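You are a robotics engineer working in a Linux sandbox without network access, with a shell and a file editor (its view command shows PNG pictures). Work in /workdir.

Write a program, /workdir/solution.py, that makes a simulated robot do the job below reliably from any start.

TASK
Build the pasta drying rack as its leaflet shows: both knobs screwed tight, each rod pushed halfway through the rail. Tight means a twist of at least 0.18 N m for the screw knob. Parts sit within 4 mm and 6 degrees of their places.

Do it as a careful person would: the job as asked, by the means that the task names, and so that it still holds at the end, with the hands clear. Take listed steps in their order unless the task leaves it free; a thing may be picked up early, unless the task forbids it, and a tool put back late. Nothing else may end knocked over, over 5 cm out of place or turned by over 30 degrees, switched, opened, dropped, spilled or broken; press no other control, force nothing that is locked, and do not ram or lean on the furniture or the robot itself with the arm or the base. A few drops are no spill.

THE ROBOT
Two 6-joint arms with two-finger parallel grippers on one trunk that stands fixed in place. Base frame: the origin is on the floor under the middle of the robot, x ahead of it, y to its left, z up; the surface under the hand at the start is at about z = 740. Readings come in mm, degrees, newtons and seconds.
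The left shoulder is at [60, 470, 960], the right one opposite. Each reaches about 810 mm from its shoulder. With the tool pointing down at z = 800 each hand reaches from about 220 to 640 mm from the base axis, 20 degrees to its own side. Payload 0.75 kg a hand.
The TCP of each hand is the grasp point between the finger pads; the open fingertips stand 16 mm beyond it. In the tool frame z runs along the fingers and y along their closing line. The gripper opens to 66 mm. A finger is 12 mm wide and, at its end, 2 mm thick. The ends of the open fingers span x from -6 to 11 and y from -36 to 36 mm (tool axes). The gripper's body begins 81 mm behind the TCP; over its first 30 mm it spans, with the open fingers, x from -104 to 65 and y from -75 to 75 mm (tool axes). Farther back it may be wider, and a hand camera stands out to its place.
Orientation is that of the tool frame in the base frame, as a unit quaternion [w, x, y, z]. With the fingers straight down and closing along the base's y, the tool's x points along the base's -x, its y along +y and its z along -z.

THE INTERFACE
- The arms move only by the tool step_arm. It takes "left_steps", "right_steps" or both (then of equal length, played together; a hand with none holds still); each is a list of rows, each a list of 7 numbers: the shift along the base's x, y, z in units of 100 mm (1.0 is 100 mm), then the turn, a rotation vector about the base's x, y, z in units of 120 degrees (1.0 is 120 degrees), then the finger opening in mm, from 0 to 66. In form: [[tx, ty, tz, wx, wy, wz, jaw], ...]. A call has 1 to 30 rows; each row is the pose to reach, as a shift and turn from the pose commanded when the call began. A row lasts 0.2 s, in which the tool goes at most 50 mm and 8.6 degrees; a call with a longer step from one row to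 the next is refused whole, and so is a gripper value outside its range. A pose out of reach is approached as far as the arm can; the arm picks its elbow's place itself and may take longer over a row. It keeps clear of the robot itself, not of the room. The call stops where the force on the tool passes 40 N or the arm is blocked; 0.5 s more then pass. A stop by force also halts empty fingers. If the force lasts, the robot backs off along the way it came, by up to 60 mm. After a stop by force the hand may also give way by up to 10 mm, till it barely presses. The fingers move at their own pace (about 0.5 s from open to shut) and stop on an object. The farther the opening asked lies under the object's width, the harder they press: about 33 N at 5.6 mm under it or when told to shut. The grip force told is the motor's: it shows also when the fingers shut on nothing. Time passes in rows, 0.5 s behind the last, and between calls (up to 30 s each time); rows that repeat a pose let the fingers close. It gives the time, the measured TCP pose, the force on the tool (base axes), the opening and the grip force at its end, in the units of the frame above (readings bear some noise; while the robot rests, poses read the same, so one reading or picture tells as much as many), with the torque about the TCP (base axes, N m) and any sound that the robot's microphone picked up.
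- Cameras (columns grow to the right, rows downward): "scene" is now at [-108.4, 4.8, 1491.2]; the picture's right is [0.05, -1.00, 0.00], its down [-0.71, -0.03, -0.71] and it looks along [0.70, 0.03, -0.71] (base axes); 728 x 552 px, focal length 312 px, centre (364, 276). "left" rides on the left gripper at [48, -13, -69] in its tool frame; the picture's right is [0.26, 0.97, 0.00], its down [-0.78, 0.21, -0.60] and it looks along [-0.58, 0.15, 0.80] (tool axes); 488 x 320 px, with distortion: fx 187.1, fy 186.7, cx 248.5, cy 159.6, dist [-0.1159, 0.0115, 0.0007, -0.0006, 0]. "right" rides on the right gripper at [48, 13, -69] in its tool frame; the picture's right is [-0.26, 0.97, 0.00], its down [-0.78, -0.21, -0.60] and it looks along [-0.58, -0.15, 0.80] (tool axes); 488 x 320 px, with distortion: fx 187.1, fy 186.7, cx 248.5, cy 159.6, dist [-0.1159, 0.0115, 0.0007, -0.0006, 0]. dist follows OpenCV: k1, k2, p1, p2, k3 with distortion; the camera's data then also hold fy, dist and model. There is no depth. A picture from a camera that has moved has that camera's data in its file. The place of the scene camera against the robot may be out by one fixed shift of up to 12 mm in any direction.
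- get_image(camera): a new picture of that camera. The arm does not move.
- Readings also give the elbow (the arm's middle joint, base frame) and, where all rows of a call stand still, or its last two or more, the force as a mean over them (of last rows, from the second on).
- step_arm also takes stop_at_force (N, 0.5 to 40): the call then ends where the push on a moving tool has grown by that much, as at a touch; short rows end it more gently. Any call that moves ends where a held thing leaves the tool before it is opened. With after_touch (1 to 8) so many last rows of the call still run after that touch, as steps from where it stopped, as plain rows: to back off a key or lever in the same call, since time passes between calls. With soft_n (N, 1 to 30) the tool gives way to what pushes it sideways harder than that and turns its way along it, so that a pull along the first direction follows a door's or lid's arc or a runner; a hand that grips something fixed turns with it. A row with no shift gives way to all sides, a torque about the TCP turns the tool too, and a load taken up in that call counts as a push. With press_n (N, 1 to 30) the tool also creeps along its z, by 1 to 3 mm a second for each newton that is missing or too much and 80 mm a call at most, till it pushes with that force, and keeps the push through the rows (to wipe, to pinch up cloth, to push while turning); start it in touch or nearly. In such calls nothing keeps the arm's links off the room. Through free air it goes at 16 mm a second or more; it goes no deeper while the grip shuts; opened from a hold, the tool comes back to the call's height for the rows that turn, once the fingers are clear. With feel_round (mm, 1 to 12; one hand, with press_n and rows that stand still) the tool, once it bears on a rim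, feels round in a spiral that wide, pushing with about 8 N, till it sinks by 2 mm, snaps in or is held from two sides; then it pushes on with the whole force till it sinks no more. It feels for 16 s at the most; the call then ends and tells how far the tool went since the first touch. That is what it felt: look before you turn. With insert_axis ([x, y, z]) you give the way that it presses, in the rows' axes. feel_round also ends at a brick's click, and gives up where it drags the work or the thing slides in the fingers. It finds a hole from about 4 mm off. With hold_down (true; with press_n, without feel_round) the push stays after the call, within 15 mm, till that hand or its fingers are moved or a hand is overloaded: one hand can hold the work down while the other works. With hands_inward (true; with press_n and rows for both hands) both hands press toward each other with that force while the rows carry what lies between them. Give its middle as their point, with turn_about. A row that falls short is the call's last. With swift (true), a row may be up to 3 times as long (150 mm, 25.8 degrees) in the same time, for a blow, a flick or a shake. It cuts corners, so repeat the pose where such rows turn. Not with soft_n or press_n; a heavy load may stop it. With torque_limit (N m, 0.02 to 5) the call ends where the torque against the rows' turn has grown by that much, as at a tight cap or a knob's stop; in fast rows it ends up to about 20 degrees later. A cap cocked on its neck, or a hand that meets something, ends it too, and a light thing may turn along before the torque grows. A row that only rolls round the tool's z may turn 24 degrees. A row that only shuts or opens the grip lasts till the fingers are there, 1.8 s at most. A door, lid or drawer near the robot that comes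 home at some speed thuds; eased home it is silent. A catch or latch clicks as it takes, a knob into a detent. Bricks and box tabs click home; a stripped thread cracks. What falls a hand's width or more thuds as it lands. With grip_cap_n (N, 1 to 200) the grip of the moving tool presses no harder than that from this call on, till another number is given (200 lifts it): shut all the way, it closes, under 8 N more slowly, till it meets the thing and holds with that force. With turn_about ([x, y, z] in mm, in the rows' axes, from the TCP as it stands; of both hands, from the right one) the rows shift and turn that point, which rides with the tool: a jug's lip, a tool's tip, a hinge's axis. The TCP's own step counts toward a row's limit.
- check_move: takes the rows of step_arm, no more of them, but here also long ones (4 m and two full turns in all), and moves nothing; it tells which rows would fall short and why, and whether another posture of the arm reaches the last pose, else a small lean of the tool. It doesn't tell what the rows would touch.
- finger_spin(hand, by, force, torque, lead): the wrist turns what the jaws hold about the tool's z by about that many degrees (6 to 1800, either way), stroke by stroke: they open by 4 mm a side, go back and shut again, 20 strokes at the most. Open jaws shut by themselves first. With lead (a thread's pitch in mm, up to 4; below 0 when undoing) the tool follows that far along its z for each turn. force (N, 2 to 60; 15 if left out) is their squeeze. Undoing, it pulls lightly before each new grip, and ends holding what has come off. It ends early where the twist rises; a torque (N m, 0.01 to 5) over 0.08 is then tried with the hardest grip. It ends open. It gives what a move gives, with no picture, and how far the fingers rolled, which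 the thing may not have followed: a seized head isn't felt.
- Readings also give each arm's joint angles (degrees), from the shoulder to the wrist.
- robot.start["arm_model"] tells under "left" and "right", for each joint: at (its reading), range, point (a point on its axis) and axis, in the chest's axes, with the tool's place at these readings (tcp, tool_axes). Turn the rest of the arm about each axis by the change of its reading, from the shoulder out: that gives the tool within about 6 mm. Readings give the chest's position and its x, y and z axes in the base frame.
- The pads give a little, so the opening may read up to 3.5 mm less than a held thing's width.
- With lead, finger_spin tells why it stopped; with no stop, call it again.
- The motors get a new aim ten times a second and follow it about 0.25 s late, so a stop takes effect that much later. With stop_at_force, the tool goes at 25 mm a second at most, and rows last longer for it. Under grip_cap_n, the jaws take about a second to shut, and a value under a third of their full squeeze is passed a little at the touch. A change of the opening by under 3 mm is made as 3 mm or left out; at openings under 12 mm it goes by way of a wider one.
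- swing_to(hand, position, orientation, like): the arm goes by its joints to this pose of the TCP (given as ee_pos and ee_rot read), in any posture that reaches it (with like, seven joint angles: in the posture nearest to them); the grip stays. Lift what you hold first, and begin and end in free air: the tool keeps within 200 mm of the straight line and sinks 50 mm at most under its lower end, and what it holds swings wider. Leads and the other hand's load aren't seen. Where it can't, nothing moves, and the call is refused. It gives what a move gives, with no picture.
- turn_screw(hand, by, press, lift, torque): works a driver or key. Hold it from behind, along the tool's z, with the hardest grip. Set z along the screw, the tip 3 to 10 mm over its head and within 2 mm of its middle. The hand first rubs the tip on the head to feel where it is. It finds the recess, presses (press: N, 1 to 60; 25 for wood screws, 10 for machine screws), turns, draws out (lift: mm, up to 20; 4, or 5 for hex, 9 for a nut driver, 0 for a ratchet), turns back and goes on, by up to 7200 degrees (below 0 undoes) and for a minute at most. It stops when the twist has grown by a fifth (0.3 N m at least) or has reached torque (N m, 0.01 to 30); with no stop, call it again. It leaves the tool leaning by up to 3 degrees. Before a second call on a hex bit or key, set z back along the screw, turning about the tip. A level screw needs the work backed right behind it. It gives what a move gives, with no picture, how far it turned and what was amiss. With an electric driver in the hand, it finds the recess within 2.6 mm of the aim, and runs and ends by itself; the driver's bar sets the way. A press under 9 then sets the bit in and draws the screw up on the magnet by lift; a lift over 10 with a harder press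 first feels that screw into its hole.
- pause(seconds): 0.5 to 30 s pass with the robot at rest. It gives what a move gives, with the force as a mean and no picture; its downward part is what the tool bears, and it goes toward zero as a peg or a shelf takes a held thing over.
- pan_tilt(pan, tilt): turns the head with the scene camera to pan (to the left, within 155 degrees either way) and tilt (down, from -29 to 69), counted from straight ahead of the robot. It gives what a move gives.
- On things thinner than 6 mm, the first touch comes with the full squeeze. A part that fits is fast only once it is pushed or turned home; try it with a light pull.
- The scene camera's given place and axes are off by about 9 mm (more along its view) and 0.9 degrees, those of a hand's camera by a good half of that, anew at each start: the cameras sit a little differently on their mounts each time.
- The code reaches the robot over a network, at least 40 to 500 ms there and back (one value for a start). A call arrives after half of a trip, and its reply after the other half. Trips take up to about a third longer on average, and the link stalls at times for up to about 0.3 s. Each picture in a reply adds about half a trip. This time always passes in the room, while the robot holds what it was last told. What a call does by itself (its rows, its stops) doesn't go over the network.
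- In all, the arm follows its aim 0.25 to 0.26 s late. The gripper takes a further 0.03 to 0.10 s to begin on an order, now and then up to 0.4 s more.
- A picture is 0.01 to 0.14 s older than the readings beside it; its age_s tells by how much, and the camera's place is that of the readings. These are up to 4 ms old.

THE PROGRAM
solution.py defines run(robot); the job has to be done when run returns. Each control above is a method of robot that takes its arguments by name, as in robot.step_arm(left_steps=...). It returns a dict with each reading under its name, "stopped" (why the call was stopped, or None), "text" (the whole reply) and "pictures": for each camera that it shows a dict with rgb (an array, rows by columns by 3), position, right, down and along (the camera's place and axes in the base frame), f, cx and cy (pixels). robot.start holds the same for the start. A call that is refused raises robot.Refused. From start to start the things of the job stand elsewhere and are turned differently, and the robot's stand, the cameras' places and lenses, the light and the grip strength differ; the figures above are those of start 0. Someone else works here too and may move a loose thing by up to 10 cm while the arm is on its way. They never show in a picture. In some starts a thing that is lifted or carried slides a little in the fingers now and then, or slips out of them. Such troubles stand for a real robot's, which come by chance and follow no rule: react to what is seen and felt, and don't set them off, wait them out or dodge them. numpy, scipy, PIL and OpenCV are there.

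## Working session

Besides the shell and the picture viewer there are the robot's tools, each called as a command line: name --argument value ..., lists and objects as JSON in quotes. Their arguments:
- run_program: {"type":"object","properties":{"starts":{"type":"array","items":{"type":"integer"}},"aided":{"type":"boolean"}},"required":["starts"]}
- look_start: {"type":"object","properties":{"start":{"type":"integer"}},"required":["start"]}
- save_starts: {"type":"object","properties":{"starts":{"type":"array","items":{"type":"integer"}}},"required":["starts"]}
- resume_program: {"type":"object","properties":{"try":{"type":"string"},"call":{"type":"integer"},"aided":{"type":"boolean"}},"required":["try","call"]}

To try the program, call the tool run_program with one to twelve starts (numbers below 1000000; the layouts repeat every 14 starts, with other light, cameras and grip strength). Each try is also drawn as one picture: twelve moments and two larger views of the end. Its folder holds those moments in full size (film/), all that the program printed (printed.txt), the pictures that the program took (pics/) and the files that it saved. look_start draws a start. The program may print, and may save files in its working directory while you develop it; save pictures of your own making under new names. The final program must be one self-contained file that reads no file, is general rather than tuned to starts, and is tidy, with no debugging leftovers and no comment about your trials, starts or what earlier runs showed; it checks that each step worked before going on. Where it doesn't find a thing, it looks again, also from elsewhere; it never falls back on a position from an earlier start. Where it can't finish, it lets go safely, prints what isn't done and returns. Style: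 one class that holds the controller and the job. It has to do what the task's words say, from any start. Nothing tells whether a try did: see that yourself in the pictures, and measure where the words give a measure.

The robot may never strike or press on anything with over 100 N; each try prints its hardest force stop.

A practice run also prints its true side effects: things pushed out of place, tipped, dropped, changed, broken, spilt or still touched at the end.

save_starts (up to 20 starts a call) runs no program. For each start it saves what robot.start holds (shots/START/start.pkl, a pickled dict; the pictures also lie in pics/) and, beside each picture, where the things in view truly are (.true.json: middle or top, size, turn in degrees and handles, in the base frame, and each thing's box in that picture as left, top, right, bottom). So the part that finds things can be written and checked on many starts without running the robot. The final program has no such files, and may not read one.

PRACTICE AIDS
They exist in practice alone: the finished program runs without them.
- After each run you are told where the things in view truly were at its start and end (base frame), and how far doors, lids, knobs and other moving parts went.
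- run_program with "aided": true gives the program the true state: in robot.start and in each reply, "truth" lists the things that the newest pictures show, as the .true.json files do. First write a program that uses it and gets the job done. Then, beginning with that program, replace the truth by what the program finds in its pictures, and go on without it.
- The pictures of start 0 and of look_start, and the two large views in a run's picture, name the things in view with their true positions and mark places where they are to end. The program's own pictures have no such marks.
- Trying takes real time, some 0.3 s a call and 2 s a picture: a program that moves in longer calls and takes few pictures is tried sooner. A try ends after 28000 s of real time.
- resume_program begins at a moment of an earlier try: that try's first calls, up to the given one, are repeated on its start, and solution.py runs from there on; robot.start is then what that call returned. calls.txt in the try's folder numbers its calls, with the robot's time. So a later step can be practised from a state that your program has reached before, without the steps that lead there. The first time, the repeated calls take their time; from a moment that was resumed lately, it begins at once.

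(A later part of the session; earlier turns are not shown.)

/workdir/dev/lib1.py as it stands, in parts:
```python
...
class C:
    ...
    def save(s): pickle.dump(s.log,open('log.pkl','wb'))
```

run_program --starts '[180,181,182,183,184,185,186,187,188,189,190,191]' --aided false

```text
start 180: the program ran to its end; ended at 1087 s after 693 calls; force stops 0; side effects: none; picture: runs/039_start180/film.png
truly, at the start (base frame, mm): slate base middle [486.0, -13.0, 760.0], turned 30.0 degrees; square post middle [489.0, -200.0, 832.0], turned -82.0 degrees; square post middle [655.0, -231.0, 832.0], turned -125.0 degrees; drilled rail middle [590.0, -289.0, 752.0], turned 4.0 degrees; drying rod middle [412.0, 409.0, 758.0], turned -81.0 degrees; drying rod middle [417.0, 380.0, 758.0], turned -81.0 degrees; drying rod middle [422.0, 350.0, 758.0], turned -81.0 degrees; drying rod middle [427.0, 320.0, 758.0], turned -81.0 degrees; drying rod middle [432.0, 291.0, 758.0], turned -81.0 degrees; drying rod middle [436.0, 261.0, 758.0], turned -81.0 degrees; drying rod middle [441.0, 232.0, 758.0], turned -81.0 degrees; screw knob middle [589.0, -424.0, 754.0], turned 156.0 degrees; screw knob middle [454.0, -355.0, 754.0], turned 161.0 degrees; rod rest middle [426.0, 322.0, 749.0], turned -81.0 degrees; pasta rack leaflet middle [792.0, 83.0, 873.0], turned -84.0 degrees; icing nozzle middle [445.0, -460.0, 760.0], turned -90.0 degrees
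truly, at the end (base frame, mm): slate base middle [365.0, 2.0, 760.0], turned 76.0 degrees; square post middle [334.0, -124.0, 850.0], turned -15.0 degrees; square post middle [396.0, 128.0, 850.0], turned -105.0 degrees; drilled rail middle [365.0, 2.0, 920.0], turned 76.0 degrees; drying rod middle [387.0, 95.0, 919.0], turned -104.0 degrees; drying rod middle [379.0, 64.0, 919.0], turned -103.0 degrees; drying rod middle [373.0, 32.0, 919.0], turned -104.0 degrees; drying rod middle [366.0, 1.0, 919.0], turned 76.0 degrees; drying rod middle [358.0, -30.0, 919.0], turned 76.0 degrees; drying rod middle [350.0, -61.0, 919.0], turned 76.0 degrees; drying rod middle [343.0, -92.0, 919.0], turned 76.0 degrees; screw knob middle [334.0, -124.0, 946.0], turned 148.0 degrees; screw knob middle [396.0, 128.0, 946.0], turned 68.0 degrees; icing nozzle middle [445.0, -460.0, 760.0], turned -90.0 degrees; icing nozzle middle [457.0, -515.0, 760.0], turned -90.0 degrees; rod rest middle [427.0, 321.0, 749.0], turned -81.0 degrees
The rack is built.

start 181: the program ran to its end; ended at 1254 s after 763 calls; force stops 0; side effects: none; picture: runs/039_start181/film.png
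truly, at the start (base frame, mm): slate base middle [598.0, 16.0, 760.0], turned -90.0 degrees; square post middle [510.0, -247.0, 832.0], turned -53.0 degrees; square post middle [744.0, -167.0, 832.0], turned -119.0 degrees; drilled rail middle [718.0, -315.0, 752.0], turned -2.0 degrees; drying rod middle [525.0, 429.0, 758.0], turned -92.0 degrees; drying rod middle [524.0, 399.0, 758.0], turned -92.0 degrees; drying rod middle [523.0, 369.0, 758.0], turned -92.0 degrees; drying rod middle [522.0, 339.0, 758.0], turned -92.0 degrees; drying rod middle [521.0, 309.0, 758.0], turned -92.0 degrees; drying rod middle [520.0, 279.0, 758.0], turned -92.0 degrees; drying rod middle [520.0, 249.0, 758.0], turned -92.0 degrees; screw knob middle [426.0, 47.0, 754.0], turned 58.0 degrees; screw knob middle [313.0, -178.0, 754.0], turned -102.0 degrees; rod rest middle [522.0, 341.0, 749.0], turned -92.0 degrees
truly, at the end (base frame, mm): slate base middle [361.0, 34.0, 760.0], turned -104.0 degrees; square post middle [392.0, 161.0, 850.0], turned 75.0 degrees; square post middle [330.0, -92.0, 850.0], turned -104.0 degrees; drilled rail middle [360.0, 35.0, 920.0], turned 76.0 degrees; drying rod middle [381.0, 129.0, 919.0], turned -104.0 degrees; drying rod middle [377.0, 97.0, 919.0], turned -103.0 degrees; drying rod middle [369.0, 66.0, 919.0], turned -104.0 degrees; drying rod middle [360.0, 35.0, 919.0], turned -104.0 degrees; drying rod middle [352.0, 4.0, 919.0], turned -103.0 degrees; drying rod middle [343.0, -27.0, 919.0], turned -104.0 degrees; drying rod middle [338.0, -59.0, 919.0], turned -104.0 degrees; screw knob middle [330.0, -92.0, 946.0], turned -98.0 degrees; screw knob middle [392.0, 161.0, 946.0], turned 152.0 degrees; icing nozzle middle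 [495.0, -460.0, 760.0], turned -90.0 degrees
The rack is built.

start 182: the program ran to its end; ended at 931 s after 693 calls; force stops 0; side effects: none; picture: runs/039_start182/film.png
truly, at the start (base frame, mm): slate base middle [381.0, 98.0, 760.0], turned 124.0 degrees; square post middle [473.0, -149.0, 832.0], turned -120.0 degrees; square post middle [626.0, -43.0, 832.0], turned -69.0 degrees; drilled rail middle [549.0, -213.0, 752.0], turned -179.0 degrees; drying rod middle [476.0, 519.0, 758.0], turned -80.0 degrees; drying rod middle [481.0, 489.0, 758.0], turned -80.0 degrees; drying rod middle [486.0, 460.0, 758.0], turned -80.0 degrees; drying rod middle [492.0, 430.0, 758.0], turned -80.0 degrees; drying rod middle [497.0, 401.0, 758.0], turned -80.0 degrees; drying rod middle [502.0, 371.0, 758.0], turned -80.0 degrees; drying rod middle [508.0, 342.0, 758.0], turned -80.0 degrees; screw knob middle [580.0, -296.0, 754.0], turned -12.0 degrees; screw knob middle [588.0, 80.0, 754.0], turned 60.0 degrees; rod rest middle [491.0, 432.0, 749.0], turned -80.0 degrees
truly, at the end (base frame, mm): slate base middle [362.0, 15.0, 760.0], turned 78.0 degrees; square post middle [388.0, 142.0, 850.0], turned -13.0 degrees; square post middle [335.0, -112.0, 850.0], turned -103.0 degrees; drilled rail middle [361.0, 15.0, 920.0], turned -102.0 degrees; drying rod middle [379.0, 109.0, 919.0], turned -102.0 degrees; drying rod middle [376.0, 77.0, 919.0], turned -102.0 degrees; drying rod middle [367.0, 46.0, 919.0], turned -102.0 degrees; drying rod middle [361.0, 14.0, 919.0], turned -102.0 degrees; drying rod middle [354.0, -17.0, 919.0], turned -102.0 degrees; drying rod middle [348.0, -48.0, 919.0], turned -102.0 degrees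; drying rod middle [343.0, -79.0, 919.0], turned -102.0 degrees; screw knob middle [335.0, -112.0, 946.0], turned -100.0 degrees; screw knob middle [388.0, 142.0, 946.0], turned 34.0 degrees; icing nozzle middle [457.0, -415.0, 760.0], turned -90.0 degrees; icing nozzle middle [445.0, -470.0, 760.0], turned -90.0 degrees; icing nozzle middle [445.0, -360.0, 760.0], turned -90.0 degrees
The rack is built.

start 183: the program ran to its end; ended at 1243 s after 862 calls; force stops 0; side effects: none; picture: runs/039_start183/film.png
truly, at the start (base frame, mm): slate base middle [463.0, 87.0, 760.0], turned 156.0 degrees; square post middle [703.0, -42.0, 832.0], turned -110.0 degrees; square post middle [541.0, -119.0, 832.0], turned -89.0 degrees; drilled rail middle [637.0, -246.0, 752.0], turned 178.0 degrees; drying rod middle [461.0, 451.0, 758.0], turned -126.0 degrees; drying rod middle [443.0, 427.0, 758.0], turned -126.0 degrees; drying rod middle [426.0, 403.0, 758.0], turned -126.0 degrees; drying rod middle [408.0, 378.0, 758.0], turned -126.0 degrees; drying rod middle [391.0, 354.0, 758.0], turned -126.0 degrees; drying rod middle [373.0, 330.0, 758.0], turned -126.0 degrees; drying rod middle [356.0, 305.0, 758.0], turned -126.0 degrees; screw knob middle [365.0, -157.0, 754.0], turned 149.0 degrees; screw knob middle [483.0, -141.0, 754.0], turned 166.0 degrees; rod rest middle [409.0, 379.0, 749.0], turned -126.0 degrees; icing nozzle middle [445.0, -360.0, 760.0], turned -90.0 degrees; icing nozzle middle [457.0, -415.0, 760.0], turned -90.0 degrees
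truly, at the end (base frame, mm): slate base middle [367.0, 39.0, 760.0], turned 85.0 degrees; square post middle [355.0, -91.0, 850.0], turned -6.0 degrees; square post middle [379.0, 169.0, 851.0], turned -96.0 degrees; drilled rail middle [367.0, 40.0, 920.0], turned -95.0 degrees; drying rod middle [377.0, 135.0, 919.0], turned -96.0 degrees; drying rod middle [368.0, 39.0, 919.0], turned -95.0 degrees; drying rod middle [358.0, -56.0, 919.0], turned -95.0 degrees; drying rod middle [360.0, -24.0, 919.0], turned -96.0 degrees; drying rod middle [370.0, 71.0, 919.0], turned -95.0 degrees; drying rod middle [374.0, 103.0, 919.0], turned -95.0 degrees; drying rod middle [364.0, 8.0, 919.0], turned -96.0 degrees; screw knob middle [379.0, 169.0, 946.0], turned 54.0 degrees; screw knob middle [355.0, -91.0, 946.0], turned 161.0 degrees; icing nozzle middle [457.0, -415.0, 760.0], turned -90.0 degrees; icing nozzle middle [445.0, -470.0, 760.0], turned -90.0 degrees; icing nozzle middle [445.0, -360.0, 760.0], turned -90.0 degrees
Setback: the right arm was stopped on its way
The rack is built.

start 184: the program ran to its end; ended at 1140 s after 714 calls; force stops 0; side effects: none; picture: runs/039_start184/film.png
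truly, at the start (base frame, mm): slate base middle [473.0, -69.0, 760.0], turned 176.0 degrees; square post middle [579.0, -178.0, 832.0], turned -87.0 degrees; square post middle [698.0, -142.0, 832.0], turned -91.0 degrees; drilled rail middle [671.0, -256.0, 752.0], turned -4.0 degrees; drying rod middle [383.0, 453.0, 758.0], turned -71.0 degrees; drying rod middle [393.0, 425.0, 758.0], turned -71.0 degrees; drying rod middle [402.0, 397.0, 758.0], turned -71.0 degrees; drying rod middle [412.0, 368.0, 758.0], turned -71.0 degrees; drying rod middle [421.0, 340.0, 758.0], turned -71.0 degrees; drying rod middle [431.0, 311.0, 758.0], turned -71.0 degrees; drying rod middle [441.0, 283.0, 758.0], turned -71.0 degrees; screw knob middle [424.0, 46.0, 754.0], turned 103.0 degrees; screw knob middle [324.0, -195.0, 754.0], turned -35.0 degrees; rod rest middle [411.0, 370.0, 749.0], turned -71.0 degrees; pasta rack leaflet middle [797.0, 116.0, 873.0], turned -85.0 degrees; icing nozzle middle [445.0, -410.0, 760.0], turned -90.0 degrees
truly, at the end (base frame, mm): slate base middle [342.0, 26.0, 760.0], turned 85.0 degrees; square post middle [353.0, 155.0, 850.0], turned -97.0 degrees; square post middle [330.0, -104.0, 850.0], turned -97.0 degrees; drilled rail middle [341.0, 25.0, 920.0], turned 85.0 degrees; drying rod middle [349.0, 121.0, 919.0], turned -95.0 degrees; drying rod middle [347.0, 89.0, 919.0], turned -95.0 degrees; drying rod middle [345.0, 57.0, 919.0], turned -95.0 degrees; drying rod middle [341.0, 25.0, 919.0], turned -95.0 degrees; drying rod middle [339.0, -7.0, 919.0], turned -95.0 degrees; drying rod middle [336.0, -39.0, 919.0], turned -95.0 degrees; drying rod middle [332.0, -71.0, 919.0], turned -95.0 degrees; screw knob middle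 [330.0, -104.0, 946.0], turned 178.0 degrees; screw knob middle [353.0, 155.0, 946.0], turned -177.0 degrees; icing nozzle middle [445.0, -410.0, 760.0], turned -90.0 degrees; icing nozzle middle [457.0, -465.0, 760.0], turned -90.0 degrees; rod rest middle [410.0, 371.0, 749.0], turned -72.0 degrees
The rack is built.

start 185: the program ran to its end; ended at 1450 s after 762 calls; force stops 0; side effects: none; picture: runs/039_start185/film.png
truly, at the start (base frame, mm): slate base middle [562.0, 112.0, 760.0], turned -3.0 degrees; square post middle [575.0, -182.0, 832.0], turned -95.0 degrees; square post middle [673.0, -115.0, 832.0], turned -114.0 degrees; drilled rail middle [666.0, -366.0, 752.0], turned -29.0 degrees; drying rod middle [520.0, 418.0, 758.0], turned -54.0 degrees; drying rod middle [538.0, 394.0, 758.0], turned -54.0 degrees; drying rod middle [556.0, 370.0, 758.0], turned -54.0 degrees; drying rod middle [574.0, 346.0, 758.0], turned -54.0 degrees; drying rod middle [591.0, 322.0, 758.0], turned -54.0 degrees; drying rod middle [609.0, 298.0, 758.0], turned -54.0 degrees; drying rod middle [627.0, 274.0, 758.0], turned -54.0 degrees; screw knob middle [440.0, -116.0, 754.0], turned -142.0 degrees; screw knob middle [386.0, -11.0, 754.0], turned 37.0 degrees; rod rest middle [573.0, 347.0, 749.0], turned -54.0 degrees; pasta rack leaflet middle [845.0, 283.0, 873.0], turned -87.0 degrees
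truly, at the end (base frame, mm): slate base middle [344.0, 20.0, 760.0], turned 80.0 degrees; square post middle [367.0, 148.0, 850.0], turned -102.0 degrees; square post middle [320.0, -108.0, 850.0], turned 78.0 degrees; drilled rail middle [344.0, 20.0, 920.0], turned 80.0 degrees; drying rod middle [362.0, 115.0, 919.0], turned 79.0 degrees; drying rod middle [356.0, 82.0, 919.0], turned 80.0 degrees; drying rod middle [350.0, 51.0, 919.0], turned -100.0 degrees; drying rod middle [345.0, 19.0, 919.0], turned -100.0 degrees; drying rod middle [339.0, -12.0, 919.0], turned -100.0 degrees; drying rod middle [333.0, -44.0, 919.0], turned -100.0 degrees; drying rod middle [327.0, -75.0, 919.0], turned -100.0 degrees; screw knob middle [367.0, 148.0, 946.0], turned 163.0 degrees; screw knob middle [320.0, -108.0, 946.0], turned -164.0 degrees; icing nozzle middle [495.0, -460.0, 760.0], turned -90.0 degrees
Setback: the right arm was stopped on its way
The rack is built.

start 186: the program ran to its end; ended at 1193 s after 738 calls; force stops 0; side effects: none; picture: runs/039_start186/film.png
truly, at the start (base frame, mm): slate base middle [429.0, 209.0, 760.0], turned 179.0 degrees; square post middle [554.0, -115.0, 832.0], turned -128.0 degrees; square post middle [723.0, -77.0, 832.0], turned -102.0 degrees; drilled rail middle [644.0, -297.0, 752.0], turned -164.0 degrees; drying rod middle [480.0, 490.0, 758.0], turned -87.0 degrees; drying rod middle [481.0, 460.0, 758.0], turned -87.0 degrees; drying rod middle [483.0, 430.0, 758.0], turned -87.0 degrees; drying rod middle [485.0, 400.0, 758.0], turned -87.0 degrees; drying rod middle [487.0, 370.0, 758.0], turned -87.0 degrees; drying rod middle [488.0, 340.0, 758.0], turned -87.0 degrees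; drying rod middle [490.0, 310.0, 758.0], turned -87.0 degrees; screw knob middle [333.0, -202.0, 754.0], turned -53.0 degrees; screw knob middle [616.0, -168.0, 754.0], turned -70.0 degrees; rod rest middle [485.0, 402.0, 749.0], turned -87.0 degrees; pasta rack leaflet middle [795.0, 384.0, 873.0], turned -97.0 degrees
truly, at the end (base frame, mm): slate base middle [347.0, 17.0, 760.0], turned -102.0 degrees; square post middle [375.0, 143.0, 850.0], turned -103.0 degrees; square post middle [318.0, -110.0, 850.0], turned -14.0 degrees; drilled rail middle [347.0, 17.0, 920.0], turned -102.0 degrees; drying rod middle [366.0, 110.0, 919.0], turned -102.0 degrees; drying rod middle [359.0, 79.0, 919.0], turned -102.0 degrees; drying rod middle [353.0, 48.0, 919.0], turned -102.0 degrees; drying rod middle [348.0, 16.0, 919.0], turned -102.0 degrees; drying rod middle [339.0, -15.0, 919.0], turned -102.0 degrees; drying rod middle [333.0, -46.0, 919.0], turned -102.0 degrees; drying rod middle [327.0, -78.0, 919.0], turned -102.0 degrees; screw knob middle [318.0, -110.0, 946.0], turned 173.0 degrees; screw knob middle [375.0, 143.0, 946.0], turned -21.0 degrees; icing nozzle middle [457.0, -415.0, 760.0], turned -90.0 degrees; icing nozzle middle [445.0, -470.0, 760.0], turned -90.0 degrees; icing nozzle middle [445.0, -360.0, 760.0], turned -90.0 degrees
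The rack is built.

start 187: the program ran to its end; ended at 1319 s after 922 calls; force stops 0; side effects: none; picture: runs/039_start187/film.png
truly, at the start (base frame, mm): slate base middle [554.0, -66.0, 760.0], turned -16.0 degrees; square post middle [641.0, -197.0, 832.0], turned -88.0 degrees; square post middle [711.0, -238.0, 832.0], turned -82.0 degrees; drilled rail middle [585.0, -329.0, 752.0], turned -173.0 degrees; drying rod middle [469.0, 290.0, 758.0], turned -72.0 degrees; drying rod middle [478.0, 261.0, 758.0], turned -72.0 degrees; drying rod middle [488.0, 233.0, 758.0], turned -72.0 degrees; drying rod middle [497.0, 205.0, 758.0], turned -72.0 degrees; drying rod middle [507.0, 176.0, 758.0], turned -72.0 degrees; drying rod middle [516.0, 148.0, 758.0], turned -72.0 degrees; drying rod middle [526.0, 119.0, 758.0], turned -72.0 degrees; screw knob middle [484.0, -210.0, 754.0], turned -160.0 degrees; screw knob middle [588.0, -233.0, 754.0], turned -52.0 degrees; rod rest middle [497.0, 206.0, 749.0], turned -72.0 degrees
truly, at the end (base frame, mm): slate base middle [326.0, 15.0, 760.0], turned -88.0 degrees; square post middle [322.0, 145.0, 850.0], turned 1.0 degrees; square post middle [331.0, -115.0, 850.0], turned -89.0 degrees; drilled rail middle [326.0, 15.0, 920.0], turned -88.0 degrees; drying rod middle [322.0, 110.0, 919.0], turned -88.0 degrees; drying rod middle [326.0, 78.0, 919.0], turned 92.0 degrees; drying rod middle [324.0, 46.0, 919.0], turned -88.0 degrees; drying rod middle [325.0, 15.0, 919.0], turned 93.0 degrees; drying rod middle [327.0, -17.0, 919.0], turned -88.0 degrees; drying rod middle [329.0, -49.0, 919.0], turned -89.0 degrees; drying rod middle [329.0, -82.0, 919.0], turned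 -88.0 degrees; screw knob middle [322.0, 145.0, 946.0], turned 110.0 degrees; screw knob middle [331.0, -115.0, 946.0], turned -82.0 degrees; icing nozzle middle [495.0, -460.0, 760.0], turned -90.0 degrees
Setback: the rail 1 is not where it was
The rack is built.

start 188: the program ran to its end; ended at 1605 s after 876 calls; force stops 0; side effects: none; picture: runs/039_start188/film.png
truly, at the start (base frame, mm): slate base middle [455.0, 109.0, 760.0], turned -87.0 degrees; square post middle [559.0, -82.0, 832.0], turned -119.0 degrees; square post middle [729.0, -121.0, 832.0], turned -108.0 degrees; drilled rail middle [626.0, -276.0, 752.0], turned 27.0 degrees; drying rod middle [547.0, 533.0, 758.0], turned -105.0 degrees; drying rod middle [540.0, 504.0, 758.0], turned -105.0 degrees; drying rod middle [532.0, 475.0, 758.0], turned -105.0 degrees; drying rod middle [524.0, 446.0, 758.0], turned -105.0 degrees; drying rod middle [516.0, 417.0, 758.0], turned -105.0 degrees; drying rod middle [508.0, 388.0, 758.0], turned -105.0 degrees; drying rod middle [501.0, 359.0, 758.0], turned -105.0 degrees; screw knob middle [561.0, 189.0, 754.0], turned 20.0 degrees; screw knob middle [616.0, 121.0, 754.0], turned 145.0 degrees; rod rest middle [524.0, 447.0, 749.0], turned -105.0 degrees; pasta rack leaflet middle [812.0, 326.0, 873.0], turned -92.0 degrees; icing nozzle middle [445.0, -360.0, 760.0], turned -90.0 degrees
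truly, at the end (base frame, mm): slate base middle [347.0, 14.0, 760.0], turned -101.0 degrees; square post middle [371.0, 142.0, 850.0], turned -102.0 degrees; square post middle [322.0, -113.0, 850.0], turned 168.0 degrees; drilled rail middle [347.0, 15.0, 920.0], turned 79.0 degrees; drying rod middle [365.0, 110.0, 919.0], turned -99.0 degrees; drying rod middle [359.0, 77.0, 919.0], turned -101.0 degrees; drying rod middle [354.0, 46.0, 919.0], turned -102.0 degrees; drying rod middle [348.0, 14.0, 919.0], turned -101.0 degrees; drying rod middle [341.0, -17.0, 919.0], turned -101.0 degrees; drying rod middle [334.0, -48.0, 919.0], turned -101.0 degrees; drying rod middle [329.0, -79.0, 919.0], turned -101.0 degrees; screw knob middle [371.0, 142.0, 946.0], turned -43.0 degrees; screw knob middle [322.0, -113.0, 946.0], turned 69.0 degrees; icing nozzle middle [457.0, -415.0, 760.0], turned -90.0 degrees; icing nozzle middle [445.0, -470.0, 760.0], turned -90.0 degrees; icing nozzle middle [445.0, -360.0, 760.0], turned -90.0 degrees
Setback: the base 1 is not where it was
Setback: the base 1 is not where it was
The rack is built.

start 189: the program ran to its end; ended at 1118 s after 675 calls; force stops 0; side effects: none; picture: runs/039_start189/film.png
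truly, at the start (base frame, mm): slate base middle [374.0, 171.0, 760.0], turned -93.0 degrees; square post middle [483.0, -61.0, 832.0], turned -120.0 degrees; square post middle [713.0, 98.0, 832.0], turned -83.0 degrees; drilled rail middle [447.0, -162.0, 752.0], turned -11.0 degrees; drying rod middle [477.0, 555.0, 758.0], turned -87.0 degrees; drying rod middle [478.0, 525.0, 758.0], turned -87.0 degrees; drying rod middle [479.0, 495.0, 758.0], turned -87.0 degrees; drying rod middle [481.0, 465.0, 758.0], turned -87.0 degrees; drying rod middle [482.0, 435.0, 758.0], turned -87.0 degrees; drying rod middle [483.0, 405.0, 758.0], turned -87.0 degrees; drying rod middle [485.0, 375.0, 758.0], turned -87.0 degrees; screw knob middle [500.0, 34.0, 754.0], turned -113.0 degrees; screw knob middle [507.0, 263.0, 754.0], turned 32.0 degrees; rod rest middle [480.0, 467.0, 749.0], turned -87.0 degrees; icing nozzle middle [445.0, -260.0, 760.0], turned -90.0 degrees; icing nozzle middle [457.0, -315.0, 760.0], turned -90.0 degrees
truly, at the end (base frame, mm): slate base middle [368.0, 50.0, 760.0], turned -92.0 degrees; square post middle [373.0, 180.0, 850.0], turned 177.0 degrees; square post middle [363.0, -80.0, 850.0], turned -94.0 degrees; drilled rail middle [368.0, 50.0, 920.0], turned -92.0 degrees; drying rod middle [374.0, 146.0, 919.0], turned -92.0 degrees; drying rod middle [370.0, 114.0, 919.0], turned -92.0 degrees; drying rod middle [370.0, 82.0, 919.0], turned -92.0 degrees; drying rod middle [368.0, 50.0, 919.0], turned -92.0 degrees; drying rod middle [367.0, 18.0, 919.0], turned -92.0 degrees; drying rod middle [366.0, -14.0, 919.0], turned -92.0 degrees; drying rod middle [365.0, -46.0, 919.0], turned -92.0 degrees; screw knob middle [363.0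, -80.0, 946.0], turned -103.0 degrees; screw knob middle [373.0, 180.0, 946.0], turned -19.0 degrees; icing nozzle middle [445.0, -370.0, 760.0], turned -90.0 degrees; icing nozzle middle [457.0, -425.0, 760.0], turned -90.0 degrees; icing nozzle middle [457.0, -315.0, 760.0], turned -90.0 degrees
The rack is built.

start 190: the program ran to its end; ended at 1105 s after 835 calls; force stops 0; side effects: none; picture: runs/039_start190/film.png
truly, at the start (base frame, mm): slate base middle [608.0, 33.0, 760.0], turned -60.0 degrees; square post middle [527.0, -194.0, 832.0], turned -123.0 degrees; square post middle [662.0, -240.0, 832.0], turned -123.0 degrees; drilled rail middle [553.0, -326.0, 752.0], turned 6.0 degrees; drying rod middle [525.0, 429.0, 758.0], turned -126.0 degrees; drying rod middle [508.0, 405.0, 758.0], turned -126.0 degrees; drying rod middle [490.0, 381.0, 758.0], turned -126.0 degrees; drying rod middle [472.0, 357.0, 758.0], turned -126.0 degrees; drying rod middle [454.0, 333.0, 758.0], turned -126.0 degrees; drying rod middle [437.0, 308.0, 758.0], turned -126.0 degrees; drying rod middle [419.0, 284.0, 758.0], turned -126.0 degrees; screw knob middle [404.0, -95.0, 754.0], turned -109.0 degrees; screw knob middle [392.0, -1.0, 754.0], turned 119.0 degrees; rod rest middle [473.0, 358.0, 749.0], turned -126.0 degrees
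truly, at the end (base frame, mm): slate base middle [353.0, 39.0, 760.0], turned -93.0 degrees; square post middle [347.0, -91.0, 851.0], turned 175.0 degrees; square post middle [362.0, 170.0, 851.0], turned -4.0 degrees; drilled rail middle [355.0, 40.0, 920.0], turned 87.0 degrees; drying rod middle [362.0, 135.0, 920.0], turned -93.0 degrees; drying rod middle [359.0, 103.0, 920.0], turned -94.0 degrees; drying rod middle [357.0, 71.0, 920.0], turned -94.0 degrees; drying rod middle [355.0, 39.0, 920.0], turned -94.0 degrees; drying rod middle [354.0, 7.0, 920.0], turned -94.0 degrees; drying rod middle [351.0, -25.0, 920.0], turned -94.0 degrees; drying rod middle [350.0, -57.0, 920.0], turned -94.0 degrees; screw knob middle [363.0, 170.0, 946.0], turned 171.0 degrees; screw knob middle [348.0, -91.0, 946.0], turned 28.0 degrees; icing nozzle middle [495.0, -410.0, 760.0], turned -90.0 degrees; icing nozzle middle [507.0, -465.0, 760.0], turned -90.0 degrees; rod rest middle [473.0, 359.0, 749.0], turned -126.0 degrees
The rack is built.

start 191: the program ran to its end; ended at 1067 s after 774 calls; force stops 0; side effects: none; picture: runs/039_start191/film.png
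truly, at the start (base frame, mm): slate base middle [449.0, 97.0, 760.0], turned 97.0 degrees; square post middle [642.0, -37.0, 832.0], turned -100.0 degrees; square post middle [701.0, -69.0, 832.0], turned -90.0 degrees; drilled rail middle [521.0, -214.0, 752.0], turned -1.0 degrees; drying rod middle [509.0, 488.0, 758.0], turned -92.0 degrees; drying rod middle [508.0, 458.0, 758.0], turned -92.0 degrees; drying rod middle [507.0, 428.0, 758.0], turned -92.0 degrees; drying rod middle [505.0, 398.0, 758.0], turned -92.0 degrees; drying rod middle [504.0, 368.0, 758.0], turned -92.0 degrees; drying rod middle [503.0, 338.0, 758.0], turned -92.0 degrees; drying rod middle [502.0, 308.0, 758.0], turned -92.0 degrees; screw knob middle [518.0, -335.0, 754.0], turned 143.0 degrees; screw knob middle [617.0, -114.0, 754.0], turned 43.0 degrees; rod rest middle [505.0, 399.0, 749.0], turned -92.0 degrees; pasta rack leaflet middle [795.0, 325.0, 873.0], turned -88.0 degrees
truly, at the end (base frame, mm): slate base middle [352.0, 30.0, 760.0], turned 78.0 degrees; square post middle [379.0, 158.0, 850.0], turned 76.0 degrees; square post middle [325.0, -97.0, 850.0], turned 77.0 degrees; drilled rail middle [352.0, 30.0, 920.0], turned 78.0 degrees; drying rod middle [372.0, 124.0, 919.0], turned -102.0 degrees; drying rod middle [365.0, 92.0, 919.0], turned -102.0 degrees; drying rod middle [359.0, 61.0, 919.0], turned -102.0 degrees; drying rod middle [354.0, 31.0, 919.0], turned -102.0 degrees; drying rod middle [347.0, -2.0, 919.0], turned -102.0 degrees; drying rod middle [339.0, -32.0, 919.0], turned -102.0 degrees; drying rod middle [332.0, -64.0, 919.0], turned -101.0 degrees; screw knob middle [325.0, -97.0, 946.0], turned 108.0 degrees; screw knob middle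 [379.0, 158.0, 946.0], turned 1.0 degrees; icing nozzle middle [457.0, -415.0, 760.0], turned -90.0 degrees; icing nozzle middle [445.0, -470.0, 760.0], turned -90.0 degrees; icing nozzle middle [445.0, -360.0, 760.0], turned -90.0 degrees
The rack is built.
```

```bash
cd /workdir; ls runs/039_start183 runs/039_start183/film; cat runs/039_start183/printed.txt; head -5 runs/039_start183/calls.txt; for s in 180 181 182 183 184 185 186 187 188 189 190 191; do echo == $s; grep -i -n "stop\|block\|thud\|crack\|left the\|slip" runs/039_start$s/calls.txt | cut -c1-220 | head -12; done
```

```text
runs/039_start183:
calls.txt
film
film.png
pics
printed.txt
solution.py

runs/039_start183/film:
00_0s.png
01_44s.png
02_98s.png
03_159s.png
04_227s.png
05_315s.png
06_431s.png
07_592s.png
08_768s.png
09_947s.png
10_1108s.png
11_1243s.png
Setback: the right arm was stopped on its way
The rack is built.
1 1.4 s step_arm
2 2.8 s step_arm
3 4.3 s swing_to
4 5.9 s swing_to
5 7.1 s pan_tilt
== 180
== 181
== 182
== 183
== 184
== 185
== 186
== 187
== 188
== 189
== 190
== 191
```

```bash
cd /workdir; cat > dev/chk039.py <<'E'
import numpy as np
D={
180:((365,2,76),[(334,-124),(396,128)],(365,2,76),[(387,95),(379,64),(373,32),(366,1),(358,-30),(350,-61),(343,-92)]),
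181:((361,34,76),[(392,161),(330,-92)],(360,35,76),[(381,129),(377,97),(369,66),(360,35),(352,4),(343,-27),(338,-59)]),
182:((362,15,78),[(388,142),(335,-112)],(361,15,78),[(379,109),(376,77),(367,46),(361,14),(354,-17),(348,-48),(343,-79)]),
183:((367,39,85),[(355,-91),(379,169)],(367,40,85),[(377,135),(368,39),(358,-56),(360,-24),(370,71),(374,103),(364,8)]),
184:((342,26,85),[(353,155),(330,-104)],(341,25,85),[(349,121),(347,89),(345,57),(341,25),(339,-7),(336,-39),(332,-71)]),
185:((344,20,80),[(367,148),(320,-108)],(344,20,80),[(362,115),(356,82),(350,51),(345,19),(339,-12),(333,-44),(327,-75)]),
186:((347,17,78),[(375,143),(318,-110)],(347,17,78),[(366,110),(359,79),(353,48),(348,16),(339,-15),(333,-46),(327,-78)]),
187:((326,15,92),[(322,145),(331,-115)],(326,15,92),[(322,110),(326,78),(324,46),(325,15),(327,-17),(329,-49),(329,-82)]),
188:((347,14,79),[(371,142),(322,-113)],(347,15,79),[(365,110),(359,77),(354,46),(348,14),(341,-17),(334,-48),(329,-79)]),
189:((368,50,88),[(373,180),(363,-80)],(368,50,88),[(374,146),(370,114),(370,82),(368,50),(367,18),(366,-14),(365,-46)]),
190:((353,39,87),[(347,-91),(362,170)],(355,40,87),[(362,135),(359,103),(357,71),(355,39),(354,7),(351,-25),(350,-57)]),
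191:((352,30,78),[(379,158),(325,-97)],(352,30,78),[(372,124),(365,92),(359,61),(354,31),(347,-2),(339,-32),(332,-64)]),
}
for s,(b,p,r,rods) in D.items():
    p=np.array(p,float); u=p[0]-p[1]; u/=np.linalg.norm(u); u*=np.sign(u[1]); n=np.array([u[1],-u[0]])
    d=np.array(rods)-np.array(r[:2]); o=np.argsort(d@u)
    print(s,'along',(d@u)[o].round(0),'through',(d@n)[o].round(1),'max',np.abs(d@n).max().round(1))
E
python3 dev/chk039.py
python3 - <<'E'
from PIL import Image
import glob
print(Image.open('/workdir/runs/039_start180/film.png').size, sorted(glob.glob('/workdir/runs/039_start180/film/*')))
E
```

```text
180 along [-97. -65. -33.  -1.  31.  64.  96.] through [ 1.1  0.5  0.8  1.2  0.6 -1.2 -0.9] max 1.2
181 along [-97. -64. -32.   0.  32.  64.  96.] through [ 1.  -1.8 -0.4  0.   1.4  1.8 -2. ] max 2.0
182 along [-96. -64. -33.  -1.  32.  64.  96.] through [ 1.6  0.1 -0.3  0.2 -0.5  2.  -1.6] max 2.0
183 along [-96. -64. -32.  -1.  31.  63.  96.] through [-0.1 -1.1 -0.   1.1  0.1  1.2  1.2] max 1.2
184 along [-96. -64. -32.   0.  32.  64.  96.] through [-0.5  0.7  0.8  0.   1.2  0.3 -0.5] max 1.2
185 along [-97. -65. -32.  -1.  32.  63.  97.] through [0.4 0.7 0.9 1.2 0.3 0.6 0.5] max 1.2
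186 along [-97. -65. -33.  -1.  32.  63.  95.] through [ 1.4  0.2 -0.8  1.2 -1.  -1.9 -1.9] max 1.9
187 along [-97. -64. -32.   0.  31.  63.  95.] through [-0.4  0.8 -0.1 -1.  -0.9  2.2 -0.7] max 2.2
188 along [-96. -64. -33.  -1.  32.  63.  97.] through [ 0.1 -0.9  0.1  1.2  1.   0.1 -0.3] max 1.2
189 along [-96. -64. -32.   0.  32.  64.  96.] through [ 0.7  0.5  0.2  0.   0.8 -0.5  2.3] max 2.3
190 along [-97. -65. -33.  -1.  31.  63.  95.] through [ 0.6 -0.3  0.9  0.1  0.2  0.4  1.5] max 1.5
191 along [-96. -63. -32.   1.  32.  63.  96.] through [-0.1  0.1  1.7  1.7  0.4 -0.1  0.1] max 1.7
(1280, 1000) ['/workdir/runs/039_start180/film/00_0s.png', '/workdir/runs/039_start180/film/01_39s.png', '/workdir/runs/039_start180/film/02_97s.png', '/workdir/runs/039_start180/film/03_141s.png', '/workdir/runs/039_start180/film/04_196s.png', '/workdir/runs/039_start180/film/05_278s.png', '/workdir/runs/039_start180/film/06_350s.png', '/workdir/runs/039_start180/film/07_482s.png', '/workdir/runs/039_start180/film/08_666s.png', '/workdir/runs/039_start180/film/09_821s.png', '/workdir/runs/039_start180/film/10_959s.png', '/workdir/runs/039_start180/film/11_1087s.png']
```

```bash
cd /workdir; python3 - <<'E'
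from PIL import Image, ImageDraw
ims=[]
for s in range(180,192):
    im=Image.open(f'runs/039_start{s}/film.png').convert('RGB')
    c=im.crop((0,520,1280,1000)).resize((853,320)); ImageDraw.Draw(c).text((4,4),str(s),fill=(255,0,0)); ims.append(c)
for k in range(2):
    W=Image.new('RGB',(853*2,320*3))
    for i,c in enumerate(ims[6*k:6*k+6]): W.paste(c,(i%2*853,i//2*320))
    W.save(f'dev/end039_{k}.png')
E
for s in 183 185; do echo == $s; awk '{t=$2; if (NR>1 && t-p>9) print prev " -> " $0; p=t; prev=$0}' runs/039_start$s/calls.txt | head -20; grep -n swing_to runs/039_start$s/calls.txt | head -30 | tr '\n' ';'; ls runs/039_start$s/pics | wc -l; done
```

```text
== 183
23 44.3 s get_image -> 24 67.5 s step_arm
38 102.3 s step_arm -> 39 116.1 s step_arm
260 403.5 s get_image -> 261 413.1 s step_arm
265 419.7 s step_arm -> 266 430.7 s step_arm
3:3 4.3 s swing_to;4:4 5.9 s swing_to;233:233 357.3 s swing_to;234:234 358.2 s swing_to;235:235 359.1 s swing_to;236:236 359.9 s swing_to;237:237 360.7 s swing_to;238:238 361.6 s swing_to;388:388 606.1 s swing_to;389:389 607.0 s swing_to;480:480 748.9 s swing_to;481:481 749.8 s swing_to;859:859 1240.1 s swing_to;860:860 1240.9 s swing_to;861:861 1241.8 s swing_to;862:862 1242.6 s swing_to;664
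== 185
25 53.9 s get_image -> 26 77.6 s step_arm
39 111.3 s step_arm -> 40 127.1 s step_arm
174 366.2 s get_image -> 175 390.6 s step_arm
185 420.6 s step_arm -> 186 434.0 s step_arm
265 560.0 s get_image -> 266 570.2 s step_arm
3:3 5.0 s swing_to;4:4 7.1 s swing_to;144:144 296.9 s swing_to;145:145 298.0 s swing_to;146:146 299.1 s swing_to;147:147 300.2 s swing_to;150:150 309.2 s swing_to;151:151 310.3 s swing_to;332:332 706.2 s swing_to;333:333 707.3 s swing_to;424:424 886.5 s swing_to;425:425 887.6 s swing_to;759:759 1446.2 s swing_to;760:760 1447.3 s swing_to;761:761 1448.4 s swing_to;762:762 1449.5 s swing_to;554
```

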